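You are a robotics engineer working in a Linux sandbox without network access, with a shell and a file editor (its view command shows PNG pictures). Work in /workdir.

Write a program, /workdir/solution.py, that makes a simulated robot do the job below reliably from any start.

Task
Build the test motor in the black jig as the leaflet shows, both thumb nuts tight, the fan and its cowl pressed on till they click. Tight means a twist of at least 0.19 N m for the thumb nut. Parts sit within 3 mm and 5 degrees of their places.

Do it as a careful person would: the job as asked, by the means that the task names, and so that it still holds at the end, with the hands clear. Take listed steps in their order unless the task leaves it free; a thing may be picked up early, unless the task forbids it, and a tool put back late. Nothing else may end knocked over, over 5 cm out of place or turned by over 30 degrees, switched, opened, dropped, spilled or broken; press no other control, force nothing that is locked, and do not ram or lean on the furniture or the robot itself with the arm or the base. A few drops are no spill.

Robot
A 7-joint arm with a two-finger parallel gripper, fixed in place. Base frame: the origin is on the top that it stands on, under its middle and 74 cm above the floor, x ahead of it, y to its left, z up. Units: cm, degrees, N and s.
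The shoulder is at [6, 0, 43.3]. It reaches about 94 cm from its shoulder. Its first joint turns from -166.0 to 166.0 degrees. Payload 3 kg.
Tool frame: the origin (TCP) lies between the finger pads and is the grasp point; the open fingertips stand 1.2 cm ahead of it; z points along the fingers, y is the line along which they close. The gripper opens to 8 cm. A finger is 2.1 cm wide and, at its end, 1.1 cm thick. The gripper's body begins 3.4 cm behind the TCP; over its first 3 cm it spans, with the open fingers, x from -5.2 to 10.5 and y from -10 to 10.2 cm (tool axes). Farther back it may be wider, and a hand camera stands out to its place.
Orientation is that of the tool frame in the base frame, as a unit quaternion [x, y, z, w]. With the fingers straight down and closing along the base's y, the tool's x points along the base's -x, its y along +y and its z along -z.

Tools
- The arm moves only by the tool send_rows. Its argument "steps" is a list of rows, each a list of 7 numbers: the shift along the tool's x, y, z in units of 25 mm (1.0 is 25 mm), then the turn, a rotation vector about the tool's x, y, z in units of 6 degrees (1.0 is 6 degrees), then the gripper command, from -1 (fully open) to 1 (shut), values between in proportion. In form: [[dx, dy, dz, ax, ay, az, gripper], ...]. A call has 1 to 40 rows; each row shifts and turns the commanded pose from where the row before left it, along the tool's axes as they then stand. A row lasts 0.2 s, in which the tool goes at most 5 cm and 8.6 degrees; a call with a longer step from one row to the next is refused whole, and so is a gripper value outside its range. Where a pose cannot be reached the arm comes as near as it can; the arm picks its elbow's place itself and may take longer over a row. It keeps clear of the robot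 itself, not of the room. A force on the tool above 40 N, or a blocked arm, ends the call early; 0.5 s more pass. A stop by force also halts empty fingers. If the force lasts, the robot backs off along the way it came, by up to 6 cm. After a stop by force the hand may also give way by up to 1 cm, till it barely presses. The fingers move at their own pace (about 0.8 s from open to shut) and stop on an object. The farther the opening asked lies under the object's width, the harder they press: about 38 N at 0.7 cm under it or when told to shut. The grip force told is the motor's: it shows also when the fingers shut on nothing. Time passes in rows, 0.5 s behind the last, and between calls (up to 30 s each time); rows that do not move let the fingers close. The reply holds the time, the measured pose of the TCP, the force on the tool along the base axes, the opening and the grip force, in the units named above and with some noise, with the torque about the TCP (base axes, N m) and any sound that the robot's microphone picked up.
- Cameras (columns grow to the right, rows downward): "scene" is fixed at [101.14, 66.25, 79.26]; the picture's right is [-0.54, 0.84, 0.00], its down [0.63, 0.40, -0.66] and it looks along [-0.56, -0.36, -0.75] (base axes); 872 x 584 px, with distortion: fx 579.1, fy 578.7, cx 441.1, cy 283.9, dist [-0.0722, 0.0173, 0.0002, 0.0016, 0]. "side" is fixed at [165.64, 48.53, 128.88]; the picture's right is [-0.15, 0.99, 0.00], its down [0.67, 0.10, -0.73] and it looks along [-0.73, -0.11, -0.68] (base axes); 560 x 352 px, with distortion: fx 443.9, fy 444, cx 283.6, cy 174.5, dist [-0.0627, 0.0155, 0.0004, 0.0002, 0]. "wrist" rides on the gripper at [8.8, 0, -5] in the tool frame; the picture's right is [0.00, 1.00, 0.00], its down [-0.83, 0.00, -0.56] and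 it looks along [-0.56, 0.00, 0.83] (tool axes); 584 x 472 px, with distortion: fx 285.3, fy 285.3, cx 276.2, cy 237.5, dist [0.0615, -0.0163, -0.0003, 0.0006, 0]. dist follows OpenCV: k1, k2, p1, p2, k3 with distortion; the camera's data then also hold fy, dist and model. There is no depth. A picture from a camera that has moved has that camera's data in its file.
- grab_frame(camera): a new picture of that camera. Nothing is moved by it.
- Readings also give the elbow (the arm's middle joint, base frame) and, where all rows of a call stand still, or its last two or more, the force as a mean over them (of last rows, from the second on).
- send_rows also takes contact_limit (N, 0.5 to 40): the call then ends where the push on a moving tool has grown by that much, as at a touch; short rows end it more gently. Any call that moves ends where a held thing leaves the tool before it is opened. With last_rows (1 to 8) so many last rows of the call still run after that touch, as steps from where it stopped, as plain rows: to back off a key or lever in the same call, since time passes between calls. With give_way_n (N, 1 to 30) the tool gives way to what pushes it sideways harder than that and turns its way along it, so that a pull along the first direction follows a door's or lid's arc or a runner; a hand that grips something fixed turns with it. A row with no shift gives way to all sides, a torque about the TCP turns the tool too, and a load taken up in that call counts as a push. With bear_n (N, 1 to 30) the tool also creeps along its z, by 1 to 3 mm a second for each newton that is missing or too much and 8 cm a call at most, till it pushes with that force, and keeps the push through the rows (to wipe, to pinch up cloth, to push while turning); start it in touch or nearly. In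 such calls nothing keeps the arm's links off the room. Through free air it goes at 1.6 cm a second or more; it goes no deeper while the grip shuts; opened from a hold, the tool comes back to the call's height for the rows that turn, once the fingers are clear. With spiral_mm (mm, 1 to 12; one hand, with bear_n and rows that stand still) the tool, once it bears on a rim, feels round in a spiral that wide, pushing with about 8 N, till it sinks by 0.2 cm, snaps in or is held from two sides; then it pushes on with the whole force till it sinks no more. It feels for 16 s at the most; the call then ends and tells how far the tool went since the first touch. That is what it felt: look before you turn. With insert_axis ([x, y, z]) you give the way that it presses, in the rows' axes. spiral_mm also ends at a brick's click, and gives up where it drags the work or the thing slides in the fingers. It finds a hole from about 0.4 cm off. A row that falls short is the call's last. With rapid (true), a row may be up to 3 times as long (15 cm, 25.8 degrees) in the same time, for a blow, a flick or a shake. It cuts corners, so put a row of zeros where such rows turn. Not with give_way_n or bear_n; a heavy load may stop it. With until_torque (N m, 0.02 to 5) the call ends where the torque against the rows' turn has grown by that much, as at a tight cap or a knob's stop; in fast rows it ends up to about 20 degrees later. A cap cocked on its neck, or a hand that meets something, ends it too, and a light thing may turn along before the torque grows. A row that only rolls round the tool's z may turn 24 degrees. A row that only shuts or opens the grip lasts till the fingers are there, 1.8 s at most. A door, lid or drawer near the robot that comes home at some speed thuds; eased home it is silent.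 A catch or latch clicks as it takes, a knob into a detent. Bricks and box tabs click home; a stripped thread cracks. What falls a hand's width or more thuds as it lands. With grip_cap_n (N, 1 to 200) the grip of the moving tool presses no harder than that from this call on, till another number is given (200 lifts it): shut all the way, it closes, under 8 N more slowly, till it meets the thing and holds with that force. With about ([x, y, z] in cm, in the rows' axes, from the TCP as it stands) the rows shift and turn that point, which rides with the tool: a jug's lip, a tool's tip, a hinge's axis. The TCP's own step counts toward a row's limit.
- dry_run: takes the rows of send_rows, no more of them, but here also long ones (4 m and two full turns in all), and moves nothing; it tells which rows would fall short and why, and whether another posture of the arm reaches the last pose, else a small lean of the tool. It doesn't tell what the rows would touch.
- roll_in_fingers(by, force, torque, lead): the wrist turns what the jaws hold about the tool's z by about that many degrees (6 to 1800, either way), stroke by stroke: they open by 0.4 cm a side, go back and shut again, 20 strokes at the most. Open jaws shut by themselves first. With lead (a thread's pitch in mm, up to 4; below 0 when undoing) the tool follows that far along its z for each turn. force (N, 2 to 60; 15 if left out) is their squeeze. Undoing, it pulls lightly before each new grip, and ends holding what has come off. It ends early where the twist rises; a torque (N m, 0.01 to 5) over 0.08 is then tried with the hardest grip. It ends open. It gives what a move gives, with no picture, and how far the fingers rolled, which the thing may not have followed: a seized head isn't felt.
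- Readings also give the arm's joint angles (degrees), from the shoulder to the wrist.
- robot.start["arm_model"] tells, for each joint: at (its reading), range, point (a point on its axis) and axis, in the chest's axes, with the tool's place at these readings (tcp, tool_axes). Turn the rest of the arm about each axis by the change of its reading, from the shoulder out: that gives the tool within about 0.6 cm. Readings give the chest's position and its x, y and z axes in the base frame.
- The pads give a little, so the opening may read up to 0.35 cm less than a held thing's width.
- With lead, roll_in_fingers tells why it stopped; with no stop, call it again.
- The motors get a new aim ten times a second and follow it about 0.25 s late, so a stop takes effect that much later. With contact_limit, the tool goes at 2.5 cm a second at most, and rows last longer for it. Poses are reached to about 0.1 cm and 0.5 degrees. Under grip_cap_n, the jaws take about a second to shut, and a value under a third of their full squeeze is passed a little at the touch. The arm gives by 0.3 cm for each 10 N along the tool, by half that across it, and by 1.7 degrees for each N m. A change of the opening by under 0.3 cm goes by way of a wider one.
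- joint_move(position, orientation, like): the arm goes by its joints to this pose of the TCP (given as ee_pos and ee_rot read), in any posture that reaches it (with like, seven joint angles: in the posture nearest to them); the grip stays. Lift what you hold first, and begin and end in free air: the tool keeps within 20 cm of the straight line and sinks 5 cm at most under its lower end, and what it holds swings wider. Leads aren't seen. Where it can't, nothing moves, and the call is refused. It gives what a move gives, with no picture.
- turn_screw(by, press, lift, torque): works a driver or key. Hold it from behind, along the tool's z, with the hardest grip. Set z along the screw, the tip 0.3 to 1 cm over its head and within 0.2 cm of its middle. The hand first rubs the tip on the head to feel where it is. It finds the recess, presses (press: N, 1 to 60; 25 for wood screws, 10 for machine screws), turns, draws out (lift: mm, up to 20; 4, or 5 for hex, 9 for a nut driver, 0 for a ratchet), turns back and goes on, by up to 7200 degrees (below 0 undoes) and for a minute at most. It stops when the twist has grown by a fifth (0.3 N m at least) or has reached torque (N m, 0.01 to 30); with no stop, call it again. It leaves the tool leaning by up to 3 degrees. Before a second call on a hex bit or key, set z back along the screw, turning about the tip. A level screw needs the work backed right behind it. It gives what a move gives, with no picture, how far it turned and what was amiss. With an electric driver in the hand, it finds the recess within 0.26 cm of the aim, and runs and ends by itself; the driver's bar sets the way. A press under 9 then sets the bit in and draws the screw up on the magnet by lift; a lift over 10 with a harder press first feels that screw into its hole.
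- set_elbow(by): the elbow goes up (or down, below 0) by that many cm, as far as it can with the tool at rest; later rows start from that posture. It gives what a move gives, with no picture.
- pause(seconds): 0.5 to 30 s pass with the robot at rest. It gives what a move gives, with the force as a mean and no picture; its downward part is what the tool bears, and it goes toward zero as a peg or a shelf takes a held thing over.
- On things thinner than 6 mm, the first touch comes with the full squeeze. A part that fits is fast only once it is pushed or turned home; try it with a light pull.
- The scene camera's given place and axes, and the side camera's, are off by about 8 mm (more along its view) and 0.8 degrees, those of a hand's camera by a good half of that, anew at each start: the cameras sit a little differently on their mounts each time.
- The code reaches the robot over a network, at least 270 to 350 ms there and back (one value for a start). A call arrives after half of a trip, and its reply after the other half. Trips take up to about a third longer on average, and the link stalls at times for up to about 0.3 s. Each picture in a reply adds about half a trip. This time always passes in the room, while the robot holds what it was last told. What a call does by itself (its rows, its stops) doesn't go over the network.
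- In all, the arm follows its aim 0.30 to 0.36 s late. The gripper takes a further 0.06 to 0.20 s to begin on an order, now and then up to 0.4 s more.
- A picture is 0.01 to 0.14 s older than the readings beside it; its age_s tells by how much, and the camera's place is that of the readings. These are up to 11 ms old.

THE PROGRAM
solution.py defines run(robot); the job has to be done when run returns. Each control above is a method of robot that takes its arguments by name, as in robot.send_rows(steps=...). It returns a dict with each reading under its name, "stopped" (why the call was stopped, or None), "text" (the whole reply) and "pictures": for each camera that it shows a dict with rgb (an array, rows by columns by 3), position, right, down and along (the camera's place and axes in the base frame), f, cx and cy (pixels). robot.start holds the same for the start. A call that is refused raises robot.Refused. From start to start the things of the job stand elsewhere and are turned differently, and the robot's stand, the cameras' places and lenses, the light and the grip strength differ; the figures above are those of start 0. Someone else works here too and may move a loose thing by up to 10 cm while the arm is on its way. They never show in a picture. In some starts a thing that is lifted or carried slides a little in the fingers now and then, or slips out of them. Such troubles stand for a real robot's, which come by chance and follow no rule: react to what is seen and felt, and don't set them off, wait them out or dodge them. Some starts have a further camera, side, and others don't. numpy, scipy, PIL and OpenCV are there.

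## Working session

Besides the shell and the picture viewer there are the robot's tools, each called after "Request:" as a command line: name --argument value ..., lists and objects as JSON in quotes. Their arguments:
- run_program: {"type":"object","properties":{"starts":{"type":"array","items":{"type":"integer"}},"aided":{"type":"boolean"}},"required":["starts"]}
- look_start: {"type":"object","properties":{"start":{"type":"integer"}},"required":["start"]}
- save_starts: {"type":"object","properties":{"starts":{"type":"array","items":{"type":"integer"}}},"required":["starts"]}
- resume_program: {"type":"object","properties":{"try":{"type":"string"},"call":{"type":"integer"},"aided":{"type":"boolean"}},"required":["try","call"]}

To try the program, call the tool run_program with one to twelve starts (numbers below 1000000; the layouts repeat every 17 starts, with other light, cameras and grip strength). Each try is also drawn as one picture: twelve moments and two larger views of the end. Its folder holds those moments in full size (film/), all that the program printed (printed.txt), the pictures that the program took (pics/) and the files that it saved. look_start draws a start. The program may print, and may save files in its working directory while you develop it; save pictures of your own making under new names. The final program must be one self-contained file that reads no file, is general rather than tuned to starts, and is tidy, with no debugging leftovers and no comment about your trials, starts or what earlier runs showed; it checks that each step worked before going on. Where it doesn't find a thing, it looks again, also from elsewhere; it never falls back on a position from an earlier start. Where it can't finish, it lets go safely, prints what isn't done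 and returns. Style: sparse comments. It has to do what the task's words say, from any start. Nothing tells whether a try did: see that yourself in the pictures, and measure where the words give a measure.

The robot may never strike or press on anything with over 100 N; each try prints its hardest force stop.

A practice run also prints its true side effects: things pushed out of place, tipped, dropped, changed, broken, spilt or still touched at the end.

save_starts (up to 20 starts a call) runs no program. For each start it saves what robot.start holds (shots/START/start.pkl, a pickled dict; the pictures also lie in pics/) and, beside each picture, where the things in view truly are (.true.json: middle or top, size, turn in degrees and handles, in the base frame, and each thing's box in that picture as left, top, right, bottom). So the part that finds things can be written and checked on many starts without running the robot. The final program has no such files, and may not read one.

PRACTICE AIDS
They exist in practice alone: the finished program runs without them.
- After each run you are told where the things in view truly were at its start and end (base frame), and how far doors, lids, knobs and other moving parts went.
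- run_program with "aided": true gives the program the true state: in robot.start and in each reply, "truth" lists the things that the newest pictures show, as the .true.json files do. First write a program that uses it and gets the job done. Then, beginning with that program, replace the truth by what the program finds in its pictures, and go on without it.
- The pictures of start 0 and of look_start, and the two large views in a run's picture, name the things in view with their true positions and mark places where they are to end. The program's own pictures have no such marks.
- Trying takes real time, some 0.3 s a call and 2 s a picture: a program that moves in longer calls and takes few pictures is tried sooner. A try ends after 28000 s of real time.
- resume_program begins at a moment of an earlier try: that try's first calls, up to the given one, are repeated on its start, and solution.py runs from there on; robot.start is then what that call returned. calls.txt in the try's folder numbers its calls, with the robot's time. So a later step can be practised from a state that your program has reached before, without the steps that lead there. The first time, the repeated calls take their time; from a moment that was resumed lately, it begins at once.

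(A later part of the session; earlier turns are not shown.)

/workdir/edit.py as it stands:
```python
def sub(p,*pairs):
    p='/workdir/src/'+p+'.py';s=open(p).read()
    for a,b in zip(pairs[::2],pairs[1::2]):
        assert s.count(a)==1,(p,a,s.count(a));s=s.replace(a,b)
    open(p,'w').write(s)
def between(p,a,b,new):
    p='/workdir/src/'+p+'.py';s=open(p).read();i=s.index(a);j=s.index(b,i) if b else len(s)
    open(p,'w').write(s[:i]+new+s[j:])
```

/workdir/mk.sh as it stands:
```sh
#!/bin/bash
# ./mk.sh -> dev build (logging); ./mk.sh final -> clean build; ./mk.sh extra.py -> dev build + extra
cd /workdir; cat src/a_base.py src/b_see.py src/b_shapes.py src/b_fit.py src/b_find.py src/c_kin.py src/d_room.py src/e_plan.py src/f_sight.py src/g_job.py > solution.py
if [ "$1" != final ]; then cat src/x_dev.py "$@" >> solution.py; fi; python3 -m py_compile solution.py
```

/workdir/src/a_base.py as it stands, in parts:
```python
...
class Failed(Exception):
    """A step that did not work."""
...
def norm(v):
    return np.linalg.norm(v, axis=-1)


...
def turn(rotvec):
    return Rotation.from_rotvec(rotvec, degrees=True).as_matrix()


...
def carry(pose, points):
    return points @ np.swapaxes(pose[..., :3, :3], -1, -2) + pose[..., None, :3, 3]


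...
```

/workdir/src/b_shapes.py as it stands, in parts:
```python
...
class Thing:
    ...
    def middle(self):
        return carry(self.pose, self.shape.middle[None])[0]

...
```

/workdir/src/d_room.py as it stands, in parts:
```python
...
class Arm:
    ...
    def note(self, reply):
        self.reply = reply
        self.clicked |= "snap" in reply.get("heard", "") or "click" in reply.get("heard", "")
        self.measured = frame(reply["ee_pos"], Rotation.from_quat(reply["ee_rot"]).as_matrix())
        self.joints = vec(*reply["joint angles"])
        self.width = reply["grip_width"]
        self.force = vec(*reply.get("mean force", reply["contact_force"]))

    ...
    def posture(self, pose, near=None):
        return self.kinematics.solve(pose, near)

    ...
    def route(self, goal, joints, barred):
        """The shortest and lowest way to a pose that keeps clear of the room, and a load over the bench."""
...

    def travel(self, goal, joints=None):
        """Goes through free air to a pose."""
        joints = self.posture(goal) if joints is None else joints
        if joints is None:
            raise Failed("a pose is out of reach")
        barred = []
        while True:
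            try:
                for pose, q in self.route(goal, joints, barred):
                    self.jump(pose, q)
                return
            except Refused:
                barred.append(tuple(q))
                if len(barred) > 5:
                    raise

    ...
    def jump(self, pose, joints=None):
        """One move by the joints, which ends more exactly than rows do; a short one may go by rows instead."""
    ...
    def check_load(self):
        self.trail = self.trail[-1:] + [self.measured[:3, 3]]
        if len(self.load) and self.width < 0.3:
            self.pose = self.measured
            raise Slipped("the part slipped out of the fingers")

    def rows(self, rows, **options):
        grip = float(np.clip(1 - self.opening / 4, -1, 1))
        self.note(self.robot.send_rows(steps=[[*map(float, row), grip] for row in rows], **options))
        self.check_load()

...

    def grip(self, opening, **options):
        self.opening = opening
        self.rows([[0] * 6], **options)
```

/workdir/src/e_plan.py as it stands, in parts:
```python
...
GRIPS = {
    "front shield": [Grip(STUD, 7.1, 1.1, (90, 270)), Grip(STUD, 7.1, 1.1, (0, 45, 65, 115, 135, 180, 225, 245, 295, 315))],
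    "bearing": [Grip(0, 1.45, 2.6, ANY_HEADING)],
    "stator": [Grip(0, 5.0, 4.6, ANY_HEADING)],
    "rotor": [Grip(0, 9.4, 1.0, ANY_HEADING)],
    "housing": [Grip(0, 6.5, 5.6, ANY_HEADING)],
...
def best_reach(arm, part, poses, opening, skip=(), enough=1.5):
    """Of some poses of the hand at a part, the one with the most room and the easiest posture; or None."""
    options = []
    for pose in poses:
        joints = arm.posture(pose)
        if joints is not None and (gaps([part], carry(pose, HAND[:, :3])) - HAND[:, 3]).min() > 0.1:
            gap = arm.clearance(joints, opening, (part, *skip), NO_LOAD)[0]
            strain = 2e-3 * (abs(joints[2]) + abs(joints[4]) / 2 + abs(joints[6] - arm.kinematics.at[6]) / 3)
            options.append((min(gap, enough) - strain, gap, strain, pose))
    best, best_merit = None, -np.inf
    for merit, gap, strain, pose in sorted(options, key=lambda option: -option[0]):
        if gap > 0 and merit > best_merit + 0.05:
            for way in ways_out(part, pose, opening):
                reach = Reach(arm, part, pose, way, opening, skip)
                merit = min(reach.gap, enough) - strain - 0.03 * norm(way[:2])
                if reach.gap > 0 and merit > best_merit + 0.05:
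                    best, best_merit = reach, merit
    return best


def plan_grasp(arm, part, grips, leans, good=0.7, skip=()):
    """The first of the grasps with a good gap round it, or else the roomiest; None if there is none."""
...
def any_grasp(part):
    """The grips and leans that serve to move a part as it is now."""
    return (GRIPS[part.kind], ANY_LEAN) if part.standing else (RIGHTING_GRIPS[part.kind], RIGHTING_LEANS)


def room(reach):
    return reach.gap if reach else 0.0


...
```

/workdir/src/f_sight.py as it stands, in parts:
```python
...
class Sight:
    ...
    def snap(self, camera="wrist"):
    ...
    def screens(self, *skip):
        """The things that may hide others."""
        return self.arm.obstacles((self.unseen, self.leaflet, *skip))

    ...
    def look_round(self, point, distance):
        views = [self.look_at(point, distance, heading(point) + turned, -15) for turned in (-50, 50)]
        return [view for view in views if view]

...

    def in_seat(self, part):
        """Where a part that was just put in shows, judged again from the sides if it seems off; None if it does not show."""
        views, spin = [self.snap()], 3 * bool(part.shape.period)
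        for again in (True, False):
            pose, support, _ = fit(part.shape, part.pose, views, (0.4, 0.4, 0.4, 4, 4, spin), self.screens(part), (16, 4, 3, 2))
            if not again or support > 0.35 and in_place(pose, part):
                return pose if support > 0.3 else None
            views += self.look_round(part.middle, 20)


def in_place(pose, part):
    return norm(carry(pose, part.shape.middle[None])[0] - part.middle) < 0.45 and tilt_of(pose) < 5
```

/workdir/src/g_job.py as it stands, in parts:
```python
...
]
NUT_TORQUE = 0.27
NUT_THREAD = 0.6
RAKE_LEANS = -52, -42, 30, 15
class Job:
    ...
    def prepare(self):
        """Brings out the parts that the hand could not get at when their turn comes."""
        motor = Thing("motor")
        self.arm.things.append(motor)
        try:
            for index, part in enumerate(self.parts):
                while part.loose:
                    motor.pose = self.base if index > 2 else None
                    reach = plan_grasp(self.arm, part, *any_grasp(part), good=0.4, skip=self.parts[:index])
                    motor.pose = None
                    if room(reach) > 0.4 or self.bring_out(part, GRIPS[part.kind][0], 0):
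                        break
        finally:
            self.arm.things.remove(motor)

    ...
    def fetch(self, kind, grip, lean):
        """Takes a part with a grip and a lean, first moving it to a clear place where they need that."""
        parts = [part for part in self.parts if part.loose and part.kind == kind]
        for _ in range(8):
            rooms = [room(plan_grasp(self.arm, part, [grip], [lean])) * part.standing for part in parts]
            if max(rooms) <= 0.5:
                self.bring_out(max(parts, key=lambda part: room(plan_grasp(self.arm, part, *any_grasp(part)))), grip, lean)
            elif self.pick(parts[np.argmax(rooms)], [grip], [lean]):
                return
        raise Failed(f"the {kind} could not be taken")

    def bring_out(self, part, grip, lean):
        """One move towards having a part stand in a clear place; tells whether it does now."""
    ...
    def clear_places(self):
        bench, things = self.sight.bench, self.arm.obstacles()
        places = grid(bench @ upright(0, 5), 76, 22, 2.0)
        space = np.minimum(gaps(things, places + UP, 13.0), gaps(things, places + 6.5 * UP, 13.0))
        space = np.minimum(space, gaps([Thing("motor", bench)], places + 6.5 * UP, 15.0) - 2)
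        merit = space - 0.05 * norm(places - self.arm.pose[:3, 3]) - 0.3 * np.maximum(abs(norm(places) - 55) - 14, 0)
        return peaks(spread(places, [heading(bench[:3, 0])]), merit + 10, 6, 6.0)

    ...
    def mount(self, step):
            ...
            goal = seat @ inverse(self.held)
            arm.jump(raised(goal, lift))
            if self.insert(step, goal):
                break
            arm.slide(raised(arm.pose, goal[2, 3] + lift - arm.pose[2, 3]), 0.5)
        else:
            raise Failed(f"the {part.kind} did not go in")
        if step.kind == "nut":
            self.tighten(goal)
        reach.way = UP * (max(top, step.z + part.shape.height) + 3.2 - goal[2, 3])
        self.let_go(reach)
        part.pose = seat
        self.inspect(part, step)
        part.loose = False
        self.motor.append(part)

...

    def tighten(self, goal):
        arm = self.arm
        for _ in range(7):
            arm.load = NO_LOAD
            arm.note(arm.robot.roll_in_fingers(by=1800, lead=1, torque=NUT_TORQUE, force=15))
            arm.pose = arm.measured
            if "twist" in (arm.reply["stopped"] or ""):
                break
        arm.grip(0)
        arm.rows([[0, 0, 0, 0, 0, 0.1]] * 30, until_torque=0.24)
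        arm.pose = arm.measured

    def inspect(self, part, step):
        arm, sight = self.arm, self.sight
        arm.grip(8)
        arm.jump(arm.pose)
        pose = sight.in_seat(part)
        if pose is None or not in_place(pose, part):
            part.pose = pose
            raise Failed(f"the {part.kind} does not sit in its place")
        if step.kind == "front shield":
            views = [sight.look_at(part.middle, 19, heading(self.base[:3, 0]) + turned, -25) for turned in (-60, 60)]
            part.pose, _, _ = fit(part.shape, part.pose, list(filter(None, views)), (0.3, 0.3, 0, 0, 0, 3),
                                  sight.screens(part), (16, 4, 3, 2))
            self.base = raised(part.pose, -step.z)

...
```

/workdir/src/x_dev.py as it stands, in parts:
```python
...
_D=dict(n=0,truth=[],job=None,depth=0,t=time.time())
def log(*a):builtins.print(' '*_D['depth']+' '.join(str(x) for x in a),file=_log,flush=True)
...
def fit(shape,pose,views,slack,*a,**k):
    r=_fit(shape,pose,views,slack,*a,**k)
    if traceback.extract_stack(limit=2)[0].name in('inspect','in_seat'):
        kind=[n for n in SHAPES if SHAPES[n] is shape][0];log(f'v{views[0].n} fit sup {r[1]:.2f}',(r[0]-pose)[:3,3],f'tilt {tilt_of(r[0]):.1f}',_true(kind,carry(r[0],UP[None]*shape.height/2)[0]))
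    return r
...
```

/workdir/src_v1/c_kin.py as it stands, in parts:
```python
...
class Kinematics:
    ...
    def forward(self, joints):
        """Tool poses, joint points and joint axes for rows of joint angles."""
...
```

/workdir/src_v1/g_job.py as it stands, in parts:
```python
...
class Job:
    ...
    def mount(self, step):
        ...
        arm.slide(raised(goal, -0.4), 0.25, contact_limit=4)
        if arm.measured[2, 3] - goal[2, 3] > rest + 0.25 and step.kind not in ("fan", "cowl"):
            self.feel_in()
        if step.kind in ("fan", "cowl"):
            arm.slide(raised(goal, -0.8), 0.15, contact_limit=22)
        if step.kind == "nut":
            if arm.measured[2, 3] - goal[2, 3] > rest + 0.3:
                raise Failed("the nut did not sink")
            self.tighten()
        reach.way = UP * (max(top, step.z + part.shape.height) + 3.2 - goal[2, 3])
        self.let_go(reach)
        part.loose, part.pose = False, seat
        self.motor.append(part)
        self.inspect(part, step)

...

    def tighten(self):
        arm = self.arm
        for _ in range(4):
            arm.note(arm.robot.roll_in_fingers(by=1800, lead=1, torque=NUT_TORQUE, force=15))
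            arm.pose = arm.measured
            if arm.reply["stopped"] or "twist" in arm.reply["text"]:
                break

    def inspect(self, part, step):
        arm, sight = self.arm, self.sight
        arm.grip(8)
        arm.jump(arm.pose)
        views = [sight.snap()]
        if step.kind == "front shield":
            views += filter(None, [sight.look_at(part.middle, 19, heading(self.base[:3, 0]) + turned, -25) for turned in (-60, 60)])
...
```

```bash
cd /workdir && cat src/b_fit.py src/b_find.py src/x_dev.py dev.py edit.py stop.py; cat t22.py; ls runs | tail -20
```

```text
# ---------------------------------------------------------------- fitting shapes to edges

def nudged(pose, change):
    return pose @ frame(change[:3], turn(change[3:6]))


def behind(things, eye, points):
    hidden = np.zeros(len(points), bool)
    rays = (points - eye) / norm(points - eye)[:, None]
    for thing in things:
        middle = thing.middle - eye
        near = middle @ middle - (rays @ middle) ** 2 < thing.shape.reach ** 2
        if near.any():
            hidden[near] |= thing.shape.blocks(thing.local(eye), thing.local(points[near]))
    return hidden


def visible_edges(shape, pose, view, hidden):
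    lines = shape.outline(carry(inverse(pose), view.eye[None])[0])
    points = carry(pose, lines[:, :3])
    return lines[view.shows(view.project(points)) & ~behind(hidden, view.eye, points)]


def nearest_edges(change, brightness, reach):
    """For each scan, how far off its clearest edge lies in pixels, and how clear that is."""
    left, middle, right = change[:, :-2], change[:, 1:-1], change[:, 2:]
    steps = np.arange(-reach + 0.25, reach - 0.2, 0.25)
    middle_peaks = middle * ((middle >= left) & (middle > right))
    pick = np.arange(len(change)), (middle_peaks / brightness[:, 1:-1] * np.exp(-0.85 * (steps / reach) ** 2)).argmax(1)
    bend = np.minimum(left[pick] - 2 * middle[pick] + right[pick], -1e-6)
    offset = steps[pick[1]] + 0.25 * np.clip(0.5 * (left[pick] - right[pick]) / bend, -1, 1)
    return offset, strength(middle_peaks[pick], brightness[:, 1:-1][pick])


def best_trial(slope, change, brightness, reach):
    """Of many moves within the slack, the one that puts the most points on edges."""
    trials = np.random.default_rng(0).uniform(-1, 1, (min(30 ** len(slope), 3000), len(slope)))
    merit = np.tanh(change / brightness / 0.2)
    merit = np.pad(merit, ((0, 0), (1, 1)), constant_values=merit.mean())
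    index = np.clip((trials @ slope + reach) * 4 + 1.5, 0, merit.shape[1] - 1).astype(int)
    return trials[merit[np.arange(len(merit)), index].mean(1).argmax()]


def fit(shape, pose, views, slack, hidden=(), reaches=(12, 3, 2, 1.5), mount_slack=0, rest=None):
    """Moves a shape, within slack along and about the axes it has before rest, till it lies on the pictures' edges.

    Gives the pose, the share of the edges that were found, and the change of the camera on its mount."""
    rest = shape.rest if rest is None else rest
    scale = np.r_[slack, np.zeros(6) + mount_slack]
    free, cameras = np.flatnonzero(scale), [view.pose for view in views]
    x = np.zeros(12)

    def placed(x):
        return nudged(pose @ inverse(rest), x * scale) @ rest

    def moved(x):
        place, mount = placed(x), nudged(np.eye(4), (x * scale)[6:])
        seen = [view.project(carry(place, lines[:, :3]), camera @ mount) for view, camera, lines in zip(views, cameras, edges)]
        return dot(np.vstack(seen) - pixels, normals)

    for reach in reaches:
        place = placed(x)
        edges = [visible_edges(shape, place, view, hidden) for view in views]
        if sum(map(len, edges)) < 12:
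            return pose, 0.0, np.eye(4)
        scans = [view.crossings(carry(place, lines[:, :3]), lines[:, 3:] @ place[:3, :3].T, reach)
                 for view, lines in zip(views, edges)]
        pixels, normals, change, brightness = map(np.vstack, zip(*scans))
        slope = np.array([moved(x + 1e-3 * np.eye(12)[i]) / 1e-3 for i in free])
        offset, weight = nearest_edges(change, brightness, reach)
        if reach > 8:
            x[free] += best_trial(slope, change, brightness, reach)
            continue
        step = np.zeros(len(free))
        for _ in range(6):
            trust = weight / (1 + ((step @ slope - offset) / (0.25 * reach)) ** 2)
            step = np.linalg.solve(slope * trust @ slope.T + np.eye(len(free)), slope @ (trust * offset) - x[free])
        x[free] += step
        for view, camera in zip(views, cameras):
            view.pose = nudged(camera, (x * scale)[6:])
    support = np.mean(weight * (abs(moved(x) - offset) < 0.8))
    return placed(x), support, nudged(np.eye(4), (x * scale)[6:])


def likeness(shape, poses, views, hidden=(), groups=None):
    """For each pose, how well the pictures show the shape's colours there; with three, the worst is left out."""
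    middles = carry(poses, shape.spots[0][1].mean(0)[None])[:, 0]
    scores = np.full((len(views), len(poses)), np.nan)
    for score, view in zip(scores, views):
        seen = np.flatnonzero(view.shows(view.project(middles)))
        seen = seen[~behind(hidden, view.eye, middles[seen])]
        score[seen] = 1
        for colour, points in shape.spots[:groups]:
            seen = seen[score[seen] > 0.02]
            shares = view.sample(view.project(carry(poses[seen], points)), view.colour(colour))
            if colour == "mat":
                shares = 0.3 + np.minimum(shares, np.roll(shares, len(points) // 2, 1))
            score[seen] *= np.minimum(shares.mean(1), 1)
    count = np.isfinite(scores).sum(0)
    worst = np.where(count > 2, np.nan_to_num(scores, nan=1).min(0, initial=1), 0)
    return (np.nansum(scores, 0) - worst) / (count - (count > 2) + 0.3)


def grid(middle, length, width, step):
    """Places on the bench round a pose."""
    x, y = np.meshgrid(*(np.arange(-side / 2, side / 2 + 1e-6, step) for side in (length, width)))
    return carry(middle, np.c_[x.ravel(), y.ravel(), 0 * x.ravel()])


def spread(places, yaws, rest=np.eye(4)):
    poses = np.tile([upright(0, 0, 0, yaw) @ rest for yaw in yaws], (len(places), 1, 1, 1))
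    poses[..., :3, 3] += places[:, None]
    return poses.reshape(-1, 4, 4)


def peaks(poses, scores, count, apart=3.0):
    found = []
    while len(found) < count and len(scores) and scores.max() > 0.05:
        found.append(poses[scores.argmax()])
        others = norm(poses[:, :2, 3] - found[-1][:2, 3]) > apart
        poses, scores = poses[others], scores[others]
    return found


def facing(views, point, hidden=()):
    """The views that show a point, the nearest first."""
    views = [view for view in views if view.shows(view.project(point)) and not behind(hidden, view.eye, point[None])[0]]
    return sorted(views, key=lambda view: norm(view.eye - point))


def search(shape, places, views, hidden=(), count=5, yaws=None):
    """The best match for a shape that rests on one of the places, as merit and pose."""
    if yaws is None:
        rough = likeness(shape, spread(places, [0], shape.rest), views, hidden, groups=2)
        places = places[np.argsort(-rough)[:min(1200, (rough > 0.08).sum())]]
        yaws = np.arange(0, shape.period or 1, 10)
    poses = spread(places, yaws, shape.rest)
    found = [(0.0, None)]
    for pose in peaks(poses, likeness(shape, poses, views, hidden), count):
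        near = facing(views, carry(pose, shape.middle[None])[0], hidden)[:4]
        pose, support, _ = fit(shape, pose, near, (0.8, 0.8, 0, 0, 0, 8 * (len(yaws) > 1)), hidden, (12, 2, 1.5))
        found.append((support * likeness(shape, pose[None], near, hidden)[0], pose))
    return max(found, key=lambda item: item[0])


import pickle,builtins,os,re,time,traceback,functools
np.set_printoptions(precision=2,suppress=True,linewidth=200)
_log=open('log.txt','w') if os.path.basename(os.getcwd())!='workdir' else None
_D=dict(n=0,truth=[],job=None,depth=0,t=time.time())
def log(*a):builtins.print(' '*_D['depth']+' '.join(str(x) for x in a),file=_log,flush=True)
_NAME={'front shield':'front end shield','bearing':'ball bearing','stator':'wound stator','rotor':'motor rotor','housing':'housing ring','rear shield':'rear end shield','nut':'thumb nut','fan':'cooling fan','cowl':'fan cowl'}
def _true(kind,c):
    T=[t for t in _D['truth'] if t['name']==_NAME.get(kind)]
    if not T:return '-'
    t=min(T,key=lambda t:norm(vec(*t['centre'])-c));return f"true-est {vec(*t['centre'])-c} foot {t.get('foot_top_z')} tilt {t.get('tilt')} yaw {t['yaw']}"
def _p(P):return 'None' if P is None else f'{P[:3,3]} yaw {heading(P[:3,0]):.1f} tilt {tilt_of(P):.1f}'
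def _d(A,B):
    D=inverse(A)@B;return f'{D[:3,3]} {rotvec(D[:3,:3]).round(1)}'
class _Robot:
    def __init__(self,r):self.r=r;self.start=r.start;self.Refused=r.Refused;self.calls=0
    def __getattr__(self,name):
        def call(**k):
            try:d=getattr(self.r,name)(**k)
            except self.Refused as e:log('!! refused',name,e,_D['job'].arm.joints.round(),vec(*k.get('like',[])).round(),k.get('position'));raise
            if name=='joint_move' and d['joint angles'][3]>164:log('folded',vec(*d['joint angles']).round())
            self.calls+=1
            if name=='grab_frame':_D['truth']=d.get('truth') or [];_D['pic']=d['pictures'][k['camera']];return d
            extra=[l[:260] for l in d['text'].split('\n') if not re.match('clock|ee_|contact_f|mean f|torque|grip|joint|elbow|chest|stopped|pict|$',l)]
            opts={a:b for a,b in k.items() if a not in('steps','position','orientation','like','insert_axis')}
            if extra or d['stopped'] or name=='roll_in_fingers' or 'bear_n' in k or 'until_torque' in k:log(f"#{self.calls} {d['clock']:.0f}s",name,*opts.values(),vec(*d['ee_pos']),'F',vec(*d['contact_force']),*(['T',d['torque']] if 'torque' in str(k) else []),'w',d['grip_width'],re.sub('the force on the tool changed by.*|; the commanded.*','',d['stopped'] or '')[:110],*extra)
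            return d
        return call
def _wrap(cls,name,before=None,after=None):
    f=getattr(cls,name)
    @functools.wraps(f)
    def g(self,*a,**k):
        if before:log(f"[{name}] #{_D['robot'].calls}",before(self,*a,**k));_D['depth']+=1
        try:r=f(self,*a,**k)
        except Failed as e:
            if before:log('!!',name,type(e).__name__,e)
            raise
        finally:_D['depth']-=bool(before)
        if after:
            m=after(self,r,*a,**k)
            if m:log(name,m)
        return r
    setattr(cls,name,g)
def _snapped(self,v,camera='wrist'):
    _D['n']+=1;v.n=_D['n'];job=_D['job']
    pickle.dump(dict(pic=_D['pic'],pose=self.arm.pose,mount=self.mount,w=self.arm.width,truth=_D['truth'],camera=camera,held=job.part and (job.part.kind,job.held),things=[(t.kind,t.pose,t.loose) for t in self.things]),open(f'v{v.n:03d}.pkl','wb'))
_wrap(Sight,'snap',after=_snapped)
_wrap(Sight,'calibrate',after=lambda s,r,v:f'{_p(s.bench)} mount {s.mount[:3,3]} views {len(v)}')
_wrap(Sight,'explore',lambda s:'',lambda s,r:f'leaflet {_p(inverse(s.bench)@s.leaflet.pose)} '+' '.join(f'{t.kind}{t.pose[:2,3].round(1)}' for t in s.things if t.loose and t.pose is not None))
def _rec(s,r,p,v):
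    if r[0]<.15 or norm(r[1][:3,3]-p.pose[:3,3])>.25 or p is _D.get('target'):return f'v{v.n} {p.kind} merit {r[0]:.2f} moved {r[1][:2,3]-p.pose[:2,3]} '+_true(p.kind,carry(r[1],UP[None]*p.shape.height/2)[0])
_wrap(Sight,'recognise',after=_rec)
_wrap(Sight,'find_again',lambda s,p,*a,**k:p.kind,lambda s,r,p,*a,**k:_p(p.pose)+' '+_true(p.kind,p.middle))
_wrap(Sight,'in_hand',after=lambda s,r,p,h,*a:f"v{_D['n']} sup {r[1]:.2f} change(tool) {(r[0]-h)[:3,3]} {rotvec(r[0][:3,:3]@h[:3,:3].T).round(1)} w {s.arm.width} "+_true(p.kind,carry(s.arm.pose@r[0],UP[None]*p.shape.height/2)[0]))
def _pick(s,p,g,l):_D['target']=p;return f'{p.kind} {_p(p.pose)} leans {len(l)}'
_wrap(Job,'pick',_pick,lambda s,r,*a:f'{r} w {s.arm.width} lean {180-tilt_of(s.arm.pose):.0f}')
for _n in('set_down','mount','fetch','tighten','rake','bring_out','prepare','inspect'):
    if hasattr(Job,_n):_wrap(Job,_n,lambda s,*a,**k:' '.join(str(getattr(x,'kind',x if type(x) in(str,int) else ''))for x in a)+f" {time.time()-_D['t']:.0f}s real")
_fit=fit
def fit(shape,pose,views,slack,*a,**k):
    r=_fit(shape,pose,views,slack,*a,**k)
    if traceback.extract_stack(limit=2)[0].name in('inspect','in_seat'):
        kind=[n for n in SHAPES if SHAPES[n] is shape][0];log(f'v{views[0].n} fit sup {r[1]:.2f}',(r[0]-pose)[:3,3],f'tilt {tilt_of(r[0]):.1f}',_true(kind,carry(r[0],UP[None]*shape.height/2)[0]))
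    return r
_wrap(Job,'insert',after=lambda s,r,st,g:f'{r} height {s.arm.measured[2,3]-g[2,3]:.2f} off {s.arm.measured[:2,3]-g[:2,3]}')
def print(*a):log('PRINT',*a)
_search=search
def search(shape,*a,**k):
    r=_search(shape,*a,**k)
    if 'find_again' in[f.name for f in traceback.extract_stack(limit=6)]:log(f'search v{_D["n"]} merit {r[0]:.2f}',_p(r[1]))
    return r
_add=Job.persist
def _persist(self,action,*a):
    pickle.dump(dict(things=[(t.kind,t.pose,t.loose,t.shape.rest) for t in self.arm.things],motor=[self.parts.index(p) for p in self.motor],mount=self.sight.mount,bench=self.sight.bench,base=self.base,pose=self.arm.pose,opening=self.arm.opening,model={k:v for k,v in self.arm.robot.start.items() if k in('arm_model','chest position')}),open(f'state{_D["robot"].calls}.pkl','wb'))
    if a and a[0].kind==_D.get('stop'):raise Failed('stopped for development')
    return _add(self,action,*a)
Job.persist=_persist
_init=Job.__init__
def _new(self,robot):_D['job']=self;_init(self,robot)
Job.__init__=_new
_run=run
def run(robot):
    _D['robot']=_Robot(robot)
    try:_run(_D['robot'])
    except Exception:log(traceback.format_exc());raise
    log('END',_D['robot'].calls,'calls',f"{time.time()-_D['t']:.0f}s real")
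import pickle,glob,json,time,os
for _f in ('a_base','b_see','b_shapes','b_fit','b_find','c_kin','d_room','e_plan','f_sight','g_job'):exec(open(f'/workdir/src/{_f}.py').read())
from mont import mont
np.set_printoptions(precision=3,suppress=True,linewidth=170)
NOM=frame((8.6,0,-5.07),np.array([[0,1,0],[-.8266,0,-.5628],[-.5628,0,.8266]]).T)
def nudge(T,x):return T@frame(x[:3],turn(x[3:6]))
def loadv(f,mount=NOM):
    d=pickle.load(open(f,'rb'));v=View(d['pic']);v.hand=d['pose'];v.given=v.pose;v.pose=v.hand@mount;v.truth=d.get('truth');v.name=os.path.basename(f)[:-4]
    for s in(1,-1):
        F=finger_points(d['w']);F=F[F[:,1]*s>0];F=np.vstack([F,F-(0,0,2)])
        cv2.fillConvexPoly(v.free,cv2.convexHull(v.project(carry(v.hand,F)).astype(np.int32)),0)
    v.free=cv2.erode(v.free,np.ones((13,13)))
    return v
def over(v,P,size=420,c=None,r=None):
    u=v.project(P)
    if c is None: c=(u.max(0)+u.min(0))/2;r=(u.max(0)-u.min(0)).max()/2*1.15
    s=size/2/r
    im=cv2.warpAffine(np.ascontiguousarray(v.rgb[...,::-1]),np.array([[-s,0,size/2+s*c[0]],[0,-s,size/2+s*c[1]]]),(size,size),flags=cv2.INTER_CUBIC)
    im=(255*(im/255)**.7).astype(np.uint8)
    for w in (c-u)*s+size/2: cv2.circle(im,(int(w[0]*16),int(w[1]*16)),14,(255,0,255),-1,cv2.LINE_AA,4)
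    return im

def rundir(s):return glob.glob(f'/workdir/runs/01[67]_start{s}')[0]
def truth(s):return json.load(open(f'/workdir/shots/{s}/pics/000_scene.true.json'))['things']
NAMES=['front shield','bearing','stator','rotor','bearing','housing','rear shield','nut','nut','fan','cowl']
LAY=[s for s in range(17) if s!=15]
def bench(s,J):
    c=np.array([t['centre'] for t in truth(s)[:11]]);return J@upright(0,0,0,180*(carry(inverse(J),c)[:,1].mean()<0))

LONG={'front shield':'front end shield','bearing':'ball bearing','stator':'wound stator','rotor':'motor rotor','housing':'housing ring','rear shield':'rear end shield','nut':'thumb nut','fan':'cooling fan','cowl':'fan cowl'}
def loadr(run,n):
    f=f'/workdir/runs/{run}/v{n:03d}.pkl';d=pickle.load(open(f,'rb'))
    v=loadv(f,d['mount']) if d['camera']=='wrist' else View(d['pic']);v.d=d;v.truth=d['truth'];v.things=[Thing(*t) for t in d['things']];v.name=f'{run}/{n}'
    return v
def truepose(v,kind,near):
    t=min([t for t in v.truth if t['name']==LONG[kind]],key=lambda t:norm(vec(*t['centre'])-near))
    return upright(*t['centre'][:2],(t['foot_top_z'][0]+t['centre'][2]-SHAPES[kind].height/2)/2,t['yaw'])
def outl(v,kind,P,size=420,**k):
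    S=SHAPES[kind];return over(v,carry(P,S.outline(carry(inverse(P),v.eye[None])[0])[:,:3]),size,**k)
def sub(p,*pairs):
    p='/workdir/src/'+p+'.py';s=open(p).read()
    for a,b in zip(pairs[::2],pairs[1::2]):
        assert s.count(a)==1,(p,a,s.count(a));s=s.replace(a,b)
    open(p,'w').write(s)
def between(p,a,b,new):
    p='/workdir/src/'+p+'.py';s=open(p).read();i=s.index(a);j=s.index(b,i) if b else len(s)
    open(p,'w').write(s[:i]+new+s[j:])
_D['stop']='stator'
from dev import *
import geo,sys
cal=pickle.load(open('cal.pkl','rb'))
cal[15]=(upright(39.6,31.11,0,45),NOM)
class R:pass
def world(s):
    J=cal[s][0];B=bench(s,J)
    v=View(geo.start(s)['pictures']['scene'])
    Js=search(SHAPES['jig'],grid(J,10,10,.5),[v],count=1)[1];Bs=Js if Js[:3,0]@B[:3,0]>0 else Js@upright(0,0,0,180)
    L=search(SHAPES['leaflet'],grid(Bs@upright(0,27),60,22,.7),[v],count=2,yaws=heading(B[:3,0])+np.arange(-20,21,4))[1]
    return B,B@inverse(Bs)@L
if not os.path.exists('worlds.pkl'):pickle.dump({s:world(s) for s in range(17)},open('worlds.pkl','wb'))
W=pickle.load(open('worlds.pkl','rb'))
def setup(s):
    B,L=W[s]
    parts=[Thing(n,upright(*t['centre'][:2],0,t['yaw']),True) for t,n in zip(truth(s),NAMES)]
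    things=[Thing('stand',np.eye(4)),Thing('jig',B),Thing('jig fittings',B),Thing('block',B@upright(13,15.5)),Thing('leaflet room',L),Thing('wall',B)]+parts
    r=R();r.start={**geo.start(s),**pickle.load(open('armstart.pkl','rb'))};arm=Arm(r,things);arm.bench=B
    return arm,parts,B
SEATS=[(0,3),(0,3.75),(0,4),(0,1.6),(0,9.25),(0,4),(0,9.9),(4.6,11.2),(-4.6,11.2),(0,11.6),(0,11.2)]
if __name__=='__main__':
  for s in range(17):
    t0=time.time();arm,parts,B=setup(s);out=[]
    lf=[carry(inverse(W[s][1]@inverse(LEAFLET_LEAN)),vec(t['centre']))[0].round(1) for t in truth(s) if t['name']=='leaflet']
    for i,p in enumerate(parts):
        r=plan_grasp(arm,p,GRIPS[p.kind][:1],[-52*(i==1)]);txt='%.1f '%r.gap if r else '- '
        if not r or r.gap<.5:
            r=plan_grasp(arm,p,GRIPS[p.kind],ANY_LEAN);txt+='S%d:%.1f '%(180-tilt_of(r.pose),r.gap) if r else 'NONE '
        p.pose=B@upright(SEATS[i][0],0,SEATS[i][1])
        r=best_reach(arm,p,[p.pose@g for g in hand_poses(GRIPS[p.kind][0],-52*(i==1))],GRIPS[p.kind][0][2]+.6,skip=parts[:1]*(i==1))
        out.append(p.kind[:3]+' '+(txt or 'NONE ')+(('>%.1f'%r.gap if i in(1,5) else '') if r else '>NONE'))
    print(s,' | '.join(out),'%.0fs'%(time.time()-t0))
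016_start8
017_start10
017_start11
017_start12
017_start13
017_start14
017_start16
017_start9
018_start10
018_start15
019_start1
019_start10
019_start15
019_start3
020_start0
020_start11
020_start12
020_start14
020_start5
020_start8
```

View /workdir/start0/pics/000_scene.png

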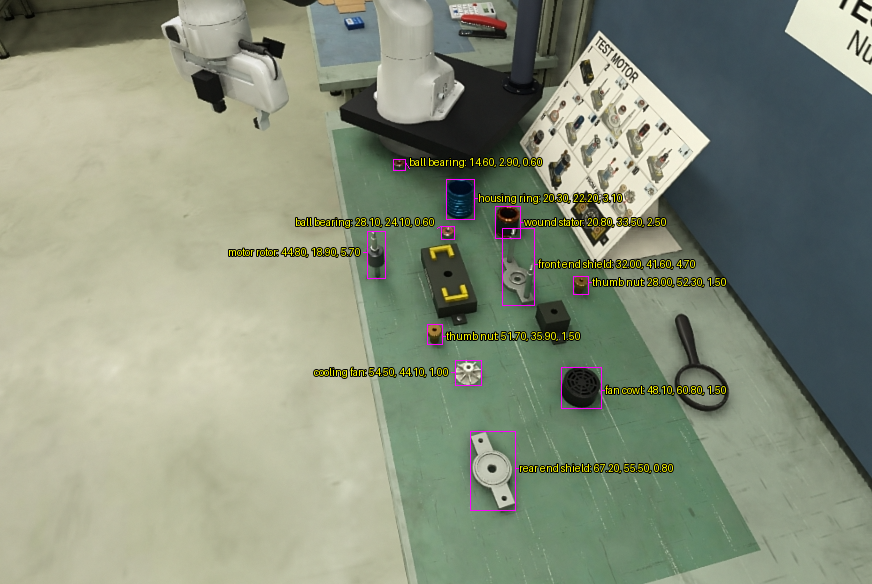

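```bash
cd /workdir && cat t28.py; grep -h "refused" runs/020_start*/log.txt | cut -c1-330 | head -20; ls v | tail -30; cat t26.py
```

```text
from t22 import *
import re,sys
arm,parts,B=setup(0);K=arm.kinematics
seen=set()
for f in sorted(glob.glob(f'runs/{sys.argv[1]}*/log.txt')):
  for l in open(f):
    if 'refused joint' in l:
        a,b=[vec(*map(float,x.split())) for x in re.findall(r'\[([-\d. ]+)\]',l)[:2]]
        key=(tuple(a//35),tuple(b//35))
        if key in seen:continue
        seen.add(key)
        T,P,A=K.forward(np.linspace(a,b,40));up=T[0,2,:3]
        lean=np.degrees(np.arccos(-T[:,2,2]))
        sl=[T[0,:3,:3]@turn(s*rotvec(T[0,:3,:3].T@T[-1,:3,:3])) for s in np.linspace(0,1,40)]
        print(f[9:16],a.astype(int),b.astype(int),'tilt max %.0f'%np.degrees(np.arccos(np.clip(T[:,2,:3]@up,-1,1))).max(),'lean',lean[[0,20,-1]].round(),'off slerp %.0f'%max(norm(rotvec(s.T@t[:3,:3])) for s,t in zip(sl,T)),'hand low %.1f'%(carry(T,HAND[:,:3])[...,2]-HAND[:,3]).min())
      !! refused joint_move it found no way there; nothing moved [  41.   72.    1.   66.    3.   28. -192.] [ 40.  66.  -7.  68.  31.  41. 106.] [67.91440410949743, 46.511726211950794, 9.68373390195396]
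      !! refused joint_move it found no way there; nothing moved [  40.   63.    2.   73.    2.   30. -191.] [ 39.  75.  -6.  60.  30.  40. 106.] [67.91440410949743, 46.511726211950794, 3.6837339019539606]
      !! refused joint_move it found no way there; nothing moved [  40.   63.    2.   73.    2.   30. -191.] [ 40.  70.  -7.  64.  30.  40. 106.] [67.91440410949743, 46.511726211950794, 6.6837339019539606]
      !! refused joint_move it found no way there; nothing moved [  39.   59.    3.   75.   -0.   31. -189.] [ 39.  75.  -6.  60.  30.  40. 106.] [67.91440410949743, 46.511726211950794, 3.6837339019539606]
      !! refused joint_move it found no way there; nothing moved [  38.   56.    5.   77.   -3.   33. -188.] [ 39.  75.  -6.  60.  30.  40. 106.] [67.91440410949743, 46.511726211950794, 3.6837339019539606]
      !! refused joint_move it found no way there; nothing moved [  38.   56.    5.   77.   -3.   33. -188.] [ 42.  61. -10.  71.  32.  43. 106.] [67.91440410949743, 46.511726211950794, 13.68373390195396]
      !! set_down Refused a move was refused: it found no way there; nothing moved
     !! bring_out Refused a move was refused: it found no way there; nothing moved
    !! fetch Refused a move was refused: it found no way there; nothing moved
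   !! rake Refused a move was refused: it found no way there; nothing moved
  !! bring_out Refused a move was refused: it found no way there; nothing moved
 !! prepare Refused a move was refused: it found no way there; nothing moved
PRINT Trying again: a move was refused: it found no way there; nothing moved.
 !! refused joint_move it found no way there; nothing moved [25. 84. 14. 46. 51. 52. 66.] [ 63.  30.  -6. 120. -57.  61. -34.] [44.56272072532171, 36.18655257227982, 18.516205061677844]
 !! refused joint_move it found no way there; nothing moved [25. 84. 14. 46. 51. 52. 66.] [ 66.  27.  -9. 122. -55.  62. -37.] [44.56272072532171, 36.18655257227982, 21.516205061677844]
 !! refused joint_move it found no way there; nothing moved [24. 78. 14. 53. 52. 50. 66.] [ 63.  30.  -6. 120. -57.  61. -34.] [44.56272072532171, 36.18655257227982, 18.516205061677844]
 !! refused joint_move it found no way there; nothing moved [23. 73. 14. 59. 52. 50. 66.] [ 63.  30.  -6. 120. -57.  61. -34.] [44.56272072532171, 36.18655257227982, 18.516205061677844]
 !! refused joint_move it found no way there; nothing moved [23. 69. 14. 62. 52. 50. 67.] [ 63.  30.  -6. 120. -57.  61. -34.] [44.56272072532171, 36.18655257227982, 18.516205061677844]
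 !! refused joint_move it found no way there; nothing moved [23. 65. 14. 66. 52. 51. 68.] [ 63.  30.  -6. 120. -57.  61. -34.] [44.56272072532171, 36.18655257227982, 18.516205061677844]
 !! mount Refused a move was refused: it found no way there; nothing moved
a.png
b.png
c.png
d.png
e.png
mem.txt
o1.txt
o2.txt
from t22 import *
import sys
def job(s):
    arm,parts,B=setup(s);j=Job.__new__(Job);j.arm=arm;j.parts=parts;j.base=B;j.motor=[];j.part=None
    class S:bench=B
    j.sight=S
    return j
if __name__=='__main__':
  for s in map(int,sys.argv[1:]):
    j=job(s);t0=time.time();out=[]
    def pick(part,grips,leans):
        r=plan_grasp(j.arm,part,grips,leans);out.append(f'pick {part.kind} {180-tilt_of(r.pose):.0f} {r.gap:.1f}')
        j.part,j.width,part.pose=part,r.width,None;j.hold(r.held);j.arm.pose=r.above;j.arm.joints=r.joints[-1];j.arm.width=r.width;return True
    def set_down(g,l):
        r=j.plan_set_down(g,l);n=len(j.arm.route(raised(r.pose,2),j.arm.posture(raised(r.pose,2)),[]));j.part.pose=r.pose@j.held;j.arm.load=NO_LOAD;out.append(f'down {j.part.pose[:2,3].round()} {r.gap:.1f} legs {n}')
    def rake(part,lean):
        j.fetch('rear shield',EAR_GRIP,lean);w=plan_sweep(j.arm,part,j.part,j.held);out.append(f'RAKE {part.kind} {lean} {w.merit:.1f} {w.poses[1][:2,3].round()}->{w.end[:2].round()} legs {len(j.arm.route(raised(w.poses[0],.8),w.joints,[]))}')
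        j.arm.pose=w.poses[-1];j.arm.joints=j.arm.posture(j.arm.pose,w.joints)
        part.pose=upright(*w.end);set_down(GRIPS['rear shield'][0],0)
    j.pick,j.set_down,j.rake=pick,set_down,rake
    try:j.prepare()
    except Failed as e:out.append(f'FAILED {e}')
    print(s,' | '.join(out),'%.0fs'%(time.time()-t0),flush=True)
```

```bash
cd /workdir && grep -h -i "roll_in\|heard" runs/0*/log.txt runs/0*/printed.txt 2>/dev/null | cut -c1-420 | tail -14; ls runs/019_start1 | grep -v "^v[0-9]" | head -20; grep -n "fit sup\|insert\|inspect" runs/020_start*/log.txt | cut -c1-200 | head -50
```

```text
  #276 609s roll_in_fingers {'by': 1800, 'lead': 1, 'torque': 0.27, 'force': 15} [54.67 16.02 13.97] F [ 0.5  0.1 -0.4] w 3.81  fingers rolled: 1030.0 strokes: 7
  #277 677s roll_in_fingers {'by': 1800, 'lead': 1, 'torque': 0.27, 'force': 15} [54.61 15.94 13.69] F [0.9 0.1 0.1] w 3.81  fingers rolled: 900.0 strokes: 6
  #278 745s roll_in_fingers {'by': 1800, 'lead': 1, 'torque': 0.27, 'force': 15} [54.7  15.92 13.59] F [-0.5  0.2  0.2] w 3.79  fingers rolled: 900.0 strokes: 6
  #279 786s roll_in_fingers {'by': 1800, 'lead': 1, 'torque': 0.27, 'force': 15} [54.61 15.87 13.51] F [ 0.3 -0.3 -0.4] w 3.86 the twist at the wrist rose to the torque asked for fingers rolled: 285.0 strokes: 4
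 roll z 15.0 cmd 15.0 F [ 0.09 -0.13 -0.04] w 0.01 7.5 the grip shut on nothing ['heard: thud, thud, thud, thud', 'fingers rolled: 150.0', 'strokes: 2']
 down (want 14.00) z 13.75 cmd 13.6 F [-0.9 -2.1  9.3] w 1.46 39.9  ['heard: snap']
 down (want 13.50) z 13.47 cmd 13.1 F [-2.6 -2.8 12.2] w 5.57 38.2  ['heard: snap']
calls.txt
film
film.png
log.txt
pics
printed.txt
solution.py
runs/020_start0/log.txt:70: insert True height 0.18 off [-0.09  0.14]
runs/020_start0/log.txt:71: [inspect] #136 front shield front shield 531s real
runs/020_start0/log.txt:72:  v39 fit sup 0.60 [-0.    0.04  0.02] tilt 0.3 true-est [ 0.09 -0.07 -0.02] foot [3.0, 12.4] tilt 0 yaw -135.0
runs/020_start0/log.txt:73:  v40 fit sup 0.59 [0.06 0.07 0.  ] tilt 0.0 true-est [ 0.03 -0.08 -0.  ] foot [3.0, 12.4] tilt 0 yaw -135.0
runs/020_start0/log.txt:110: insert True height 0.34 off [ 0.05 -0.16]
runs/020_start0/log.txt:111: [inspect] #202 bearing bearing 720s real
runs/020_start0/log.txt:112:  v53 fit sup 0.95 [-0.06  0.03 -0.4 ] tilt 2.4 true-est [ 0.07 -0.08  0.45] foot [3.8, 5.0] tilt 0 yaw -153.0
runs/020_start11/log.txt:63: insert True height 0.05 off [-0.11  0.03]
runs/020_start11/log.txt:64: [inspect] #120 front shield front shield 482s real
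runs/020_start11/log.txt:65:  v37 fit sup 0.58 [ 0.05 -0.14  0.08] tilt 0.3 true-est [-0.07  0.14 -0.08] foot [3.0, 12.4] tilt 0 yaw -45.0
runs/020_start11/log.txt:66:  v38 fit sup 0.64 [ 0.06 -0.    0.  ] tilt 0.0 true-est [-0.07  0.02  0.  ] foot [3.0, 12.4] tilt 0 yaw -45.0
runs/020_start11/log.txt:75: insert True height 0.30 off [0.12 0.05]
runs/020_start11/log.txt:76: [inspect] #146 bearing bearing 536s real
runs/020_start11/log.txt:77:  v43 fit sup 1.00 [ 0.12  0.01 -0.25] tilt 2.6 true-est [-0.08 -0.06  0.3 ] foot [3.8, 5.0] tilt 0 yaw -36.0
runs/020_start12/log.txt:44: insert True height 0.11 off [0.12 0.05]
runs/020_start12/log.txt:45: [inspect] #104 front shield front shield 390s real
runs/020_start12/log.txt:46:  v33 fit sup 0.60 [-0.02  0.06  0.03] tilt 0.1 true-est [ 0.08 -0.07 -0.03] foot [3.0, 12.4] tilt 0 yaw 0.0
runs/020_start12/log.txt:47:  v34 fit sup 0.71 [0.01 0.01 0.  ] tilt 0.0 true-est [ 0.06 -0.01  0.  ] foot [3.0, 12.4] tilt 0 yaw 0.0
runs/020_start12/log.txt:65: insert True height 0.33 off [-0.07  0.04]
runs/020_start12/log.txt:66: [inspect] #149 bearing bearing 485s real
runs/020_start12/log.txt:67:  v43 fit sup 0.98 [-0.14 -0.09 -0.22] tilt 1.5 true-est [0.11 0.16 0.27] foot [3.8, 5.0] tilt 0 yaw -81.0
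runs/020_start14/log.txt:38: insert True height -0.14 off [-0.15 -0.06]
runs/020_start14/log.txt:39: [inspect] #94 front shield front shield 362s real
runs/020_start14/log.txt:40:  v31 fit sup 0.50 [-0.08 -0.12 -0.08] tilt 2.4 true-est [ 0.09 -0.1   0.08] foot [3.0, 12.4] tilt 0 yaw 180.0
runs/020_start14/log.txt:41:  v32 fit sup 0.57 [-0.03 -0.08  0.  ] tilt 0.0 true-est [0.03 0.05 0.  ] foot [3.0, 12.4] tilt 0 yaw 180.0
runs/020_start14/log.txt:50: insert True height 0.39 off [-0.   -0.06]
runs/020_start14/log.txt:51: [inspect] #120 bearing bearing 415s real
runs/020_start14/log.txt:52:  v37 fit sup 1.00 [-0.06  0.14 -0.49] tilt 4.0 true-est [-0.01 -0.05  0.54] foot [3.8, 5.0] tilt 0 yaw -75.0
runs/020_start14/log.txt:53:  v37 fit sup 0.72 [-0.07  0.1  -0.01] tilt 5.3 true-est [-0.02  0.01  0.06] foot [3.8, 5.0] tilt 0 yaw -75.0
runs/020_start14/log.txt:54:  !! inspect Failed the bearing does not sit in its place
runs/020_start14/log.txt:80: insert False height 1.26 off [0.05 0.08]
runs/020_start14/log.txt:88: insert False height 1.30 off [ 0.04 -0.25]
runs/020_start14/log.txt:95: insert False height 1.27 off [-0.04 -0.28]
runs/020_start14/log.txt:147: insert False height 1.33 off [0.16 0.13]
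runs/020_start14/log.txt:155: insert False height 1.19 off [ 0.09 -0.24]
runs/020_start14/log.txt:163: insert False height 1.16 off [0.26 0.24]
runs/020_start5/log.txt:64: insert True height -0.17 off [-0.05  0.19]
runs/020_start5/log.txt:65: [inspect] #144 front shield front shield 778s real
runs/020_start5/log.txt:66:  v41 fit sup 0.53 [-0.05 -0.03 -0.2 ] tilt 2.4 true-est [ 0.04 -0.17  0.2 ] foot [3.0, 12.4] tilt 0 yaw 45.0
runs/020_start5/log.txt:67:  v42 fit sup 0.60 [-0.09  0.01  0.  ] tilt 0.0 true-est [-0.01 -0.03  0.  ] foot [3.0, 12.4] tilt 0 yaw 45.0
runs/020_start5/log.txt:78: insert True height 0.33 off [0.13 0.25]
runs/020_start5/log.txt:79: [inspect] #171 bearing bearing 848s real
runs/020_start5/log.txt:80:  v47 fit sup 1.00 [ 0.11 -0.01 -0.47] tilt 2.6 true-est [-0.1  -0.04  0.52] foot [3.8, 5.0] tilt 0 yaw 150.0
runs/020_start5/log.txt:81:  v47 fit sup 0.64 [ 0.08 -0.01 -0.17] tilt 4.7 true-est [-0.05 -0.05  0.22] foot [3.8, 5.0] tilt 0 yaw 150.0
runs/020_start8/log.txt:59: insert True height 0.07 off [-0.03 -0.14]
runs/020_start8/log.txt:60: [inspect] #126 front shield front shield 421s real
runs/020_start8/log.txt:61:  v39 fit sup 0.60 [ 0.09  0.09 -0.05] tilt 0.3 true-est [0.02 0.05 0.05] foot [3.0, 12.4] tilt 0 yaw 0.0
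runs/020_start8/log.txt:62:  v40 fit sup 0.64 [0.09 0.04 0.  ] tilt 0.0 true-est [0.01 0.08 0.  ] foot [3.0, 12.4] tilt 0 yaw 0.0
runs/020_start8/log.txt:71: insert True height 0.19 off [ 0.05 -0.01]
runs/020_start8/log.txt:72: [inspect] #152 bearing bearing 476s real
```

```bash
cd /workdir && cat > e1.py <<'EOF'
from edit import *
sub('d_room','''                for pose, q in self.route(goal, joints, barred):
                    self.jump(pose, q)
                return
''','''                for pose, q in self.route(goal, joints, barred):
                    for stage in self.stages(pose, q):
                        self.jump(*stage)
                return
''','''    def travel(self, goal, joints=None):''','''    def stages(self, pose, joints):
        """Splits a move so that no piece of it swings a load far."""
        sweep, up = np.linspace(self.joints, joints, 40)[:-2], self.pose[2, :3]
        for tool, q in zip(self.kinematics.forward(sweep)[0], sweep):
            if len(self.load) and tool[2, :3] @ up < np.cos(np.radians(13)):
                up = tool[2, :3]
                yield tool, q
        yield pose, joints

    def travel(self, goal, joints=None):''',
'''"snap" in reply.get("heard", "") or "click" in reply.get("heard", "")''','''any(sound in str(reply.get("heard")) for sound in ("snap", "click"))''')
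sub('e_plan','''abs(joints[6] - arm.kinematics.at[6]) / 3)''','''abs(joints[6] - roll) / 3)''','''    options = []
    for pose in poses:
        joints = arm.posture(pose)
        if joints is not None and (gaps''','''    options, roll = [], (arm.kinematics.at[6] + arm.joints[6]) / 2
    for pose in poses:
        joints = arm.posture(pose)
        if joints is not None and (gaps''')
between('f_sight','    def in_seat(self, part):',None,'''    def in_seat(self, part):
        """Where a part that was just put in shows from above and from two sides; None if it does not show."""
        views = [self.snap(), *self.look_round(part.middle, 21)]
        spin = 3 * bool(part.shape.period)
        pose, support, _ = fit(part.shape, part.pose, views, (0.4, 0.4, 0.4, 3, 3, spin), self.screens(part), (16, 4, 3, 2))
        return pose if support > 0.3 else None


def in_place(pose, part):
    points = part.shape.lines[:, :3]
    return np.percentile(norm(carry(pose, points) - carry(part.pose, points)), 90) < 0.42
''')
sub('g_job','''                while part.loose:
                    motor.pose = self.base if index > 2 else None
                    reach = plan_grasp(self.arm, part, *any_grasp(part), good=0.4, skip=self.parts[:index])
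                    motor.pose = None
                    if room(reach) > 0.4 or self.bring_out(part, GRIPS[part.kind][0], 0):
                        break
''','''                for _ in range(8 * part.loose):
                    motor.pose = self.base if index > 2 else None
                    reach = plan_grasp(self.arm, part, *any_grasp(part), good=0.4, skip=self.parts[:index])
                    motor.pose = None
                    if room(reach) > 0.4 or self.bring_out(part, GRIPS[part.kind][0], 0):
                        break
''','''        parts = [part for part in self.parts if part.loose and part.kind == kind]
        for _ in range(8):
''','''        for _ in range(8):
            parts = [part for part in self.parts if part.loose and part.kind == kind]
            parts = [part for part in parts if part.middle[2] > 3 and norm((part.middle - self.base[:3, 3])[:2]) < 8] or parts
''','0.3 * np.maximum(abs(norm(places) - 55) - 14, 0)','0.6 * np.maximum(abs(norm(places) - 54) - 14, 0)')
between('g_job','    def tighten(self, goal):','    def inspect(','''    def tighten(self):
        """Runs a nut down its stud, and proves its twist with a slow turn."""
        arm = self.arm
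        for _ in range(10):
            arm.roll(by=1800, lead=1, torque=NUT_TORQUE, force=15)
            if "twist" in (arm.reply["stopped"] or ""):
                arm.grip(0)
                arm.rows([[0, 0, 0, 0, 0, 0.08]] * 30, until_torque=PROOF_TORQUE)
                arm.pose = arm.measured
                if arm.reply["stopped"]:
                    return
        raise Failed("the nut does not get tight")

''')
sub('g_job','self.tighten(goal)','self.tighten()','NUT_TORQUE = 0.27\n','NUT_TORQUE, PROOF_TORQUE = 0.27, 0.23\n')
sub('d_room','''    def grip(self, opening, **options):
        self.opening = opening
        self.rows([[0] * 6], **options)''','''    def grip(self, opening):
        self.opening = opening
        self.rows([[0] * 6])

    def roll(self, **options):
        self.note(self.robot.roll_in_fingers(**options))
        self.pose, self.opening = self.measured, self.width
        self.check_load()''')
sub('x_dev',"            opts={","            if 'heard' in d['text'] and not _D.get('hk'):_D['hk']=1;log('KEYS',list(d),repr(d.get('heard')))\n            opts={")
EOF
python3 e1.py && ./mk.sh && python3 t26.py 3 8 2>&1 | cut -c1-400
```

```text
3  3s
8 pick rear shield 0 0.7 | down [66. 12.] 1.3 legs 2 | pick rear shield 0 2.4 | down [66. 12.] 2.4 legs 1 | pick rear shield 0 2.4 | down [66. 12.] 2.4 legs 1 | pick rear shield 0 2.4 | down [66. 12.] 2.4 legs 1 | pick rear shield 0 2.4 | down [66. 12.] 2.4 legs 1 | pick rear shield 0 2.4 | down [66. 12.] 2.4 legs 1 | pick rear shield 0 2.4 | down [66. 12.] 2.4 legs 1 | pick rear shield 0 2.4 | do
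```

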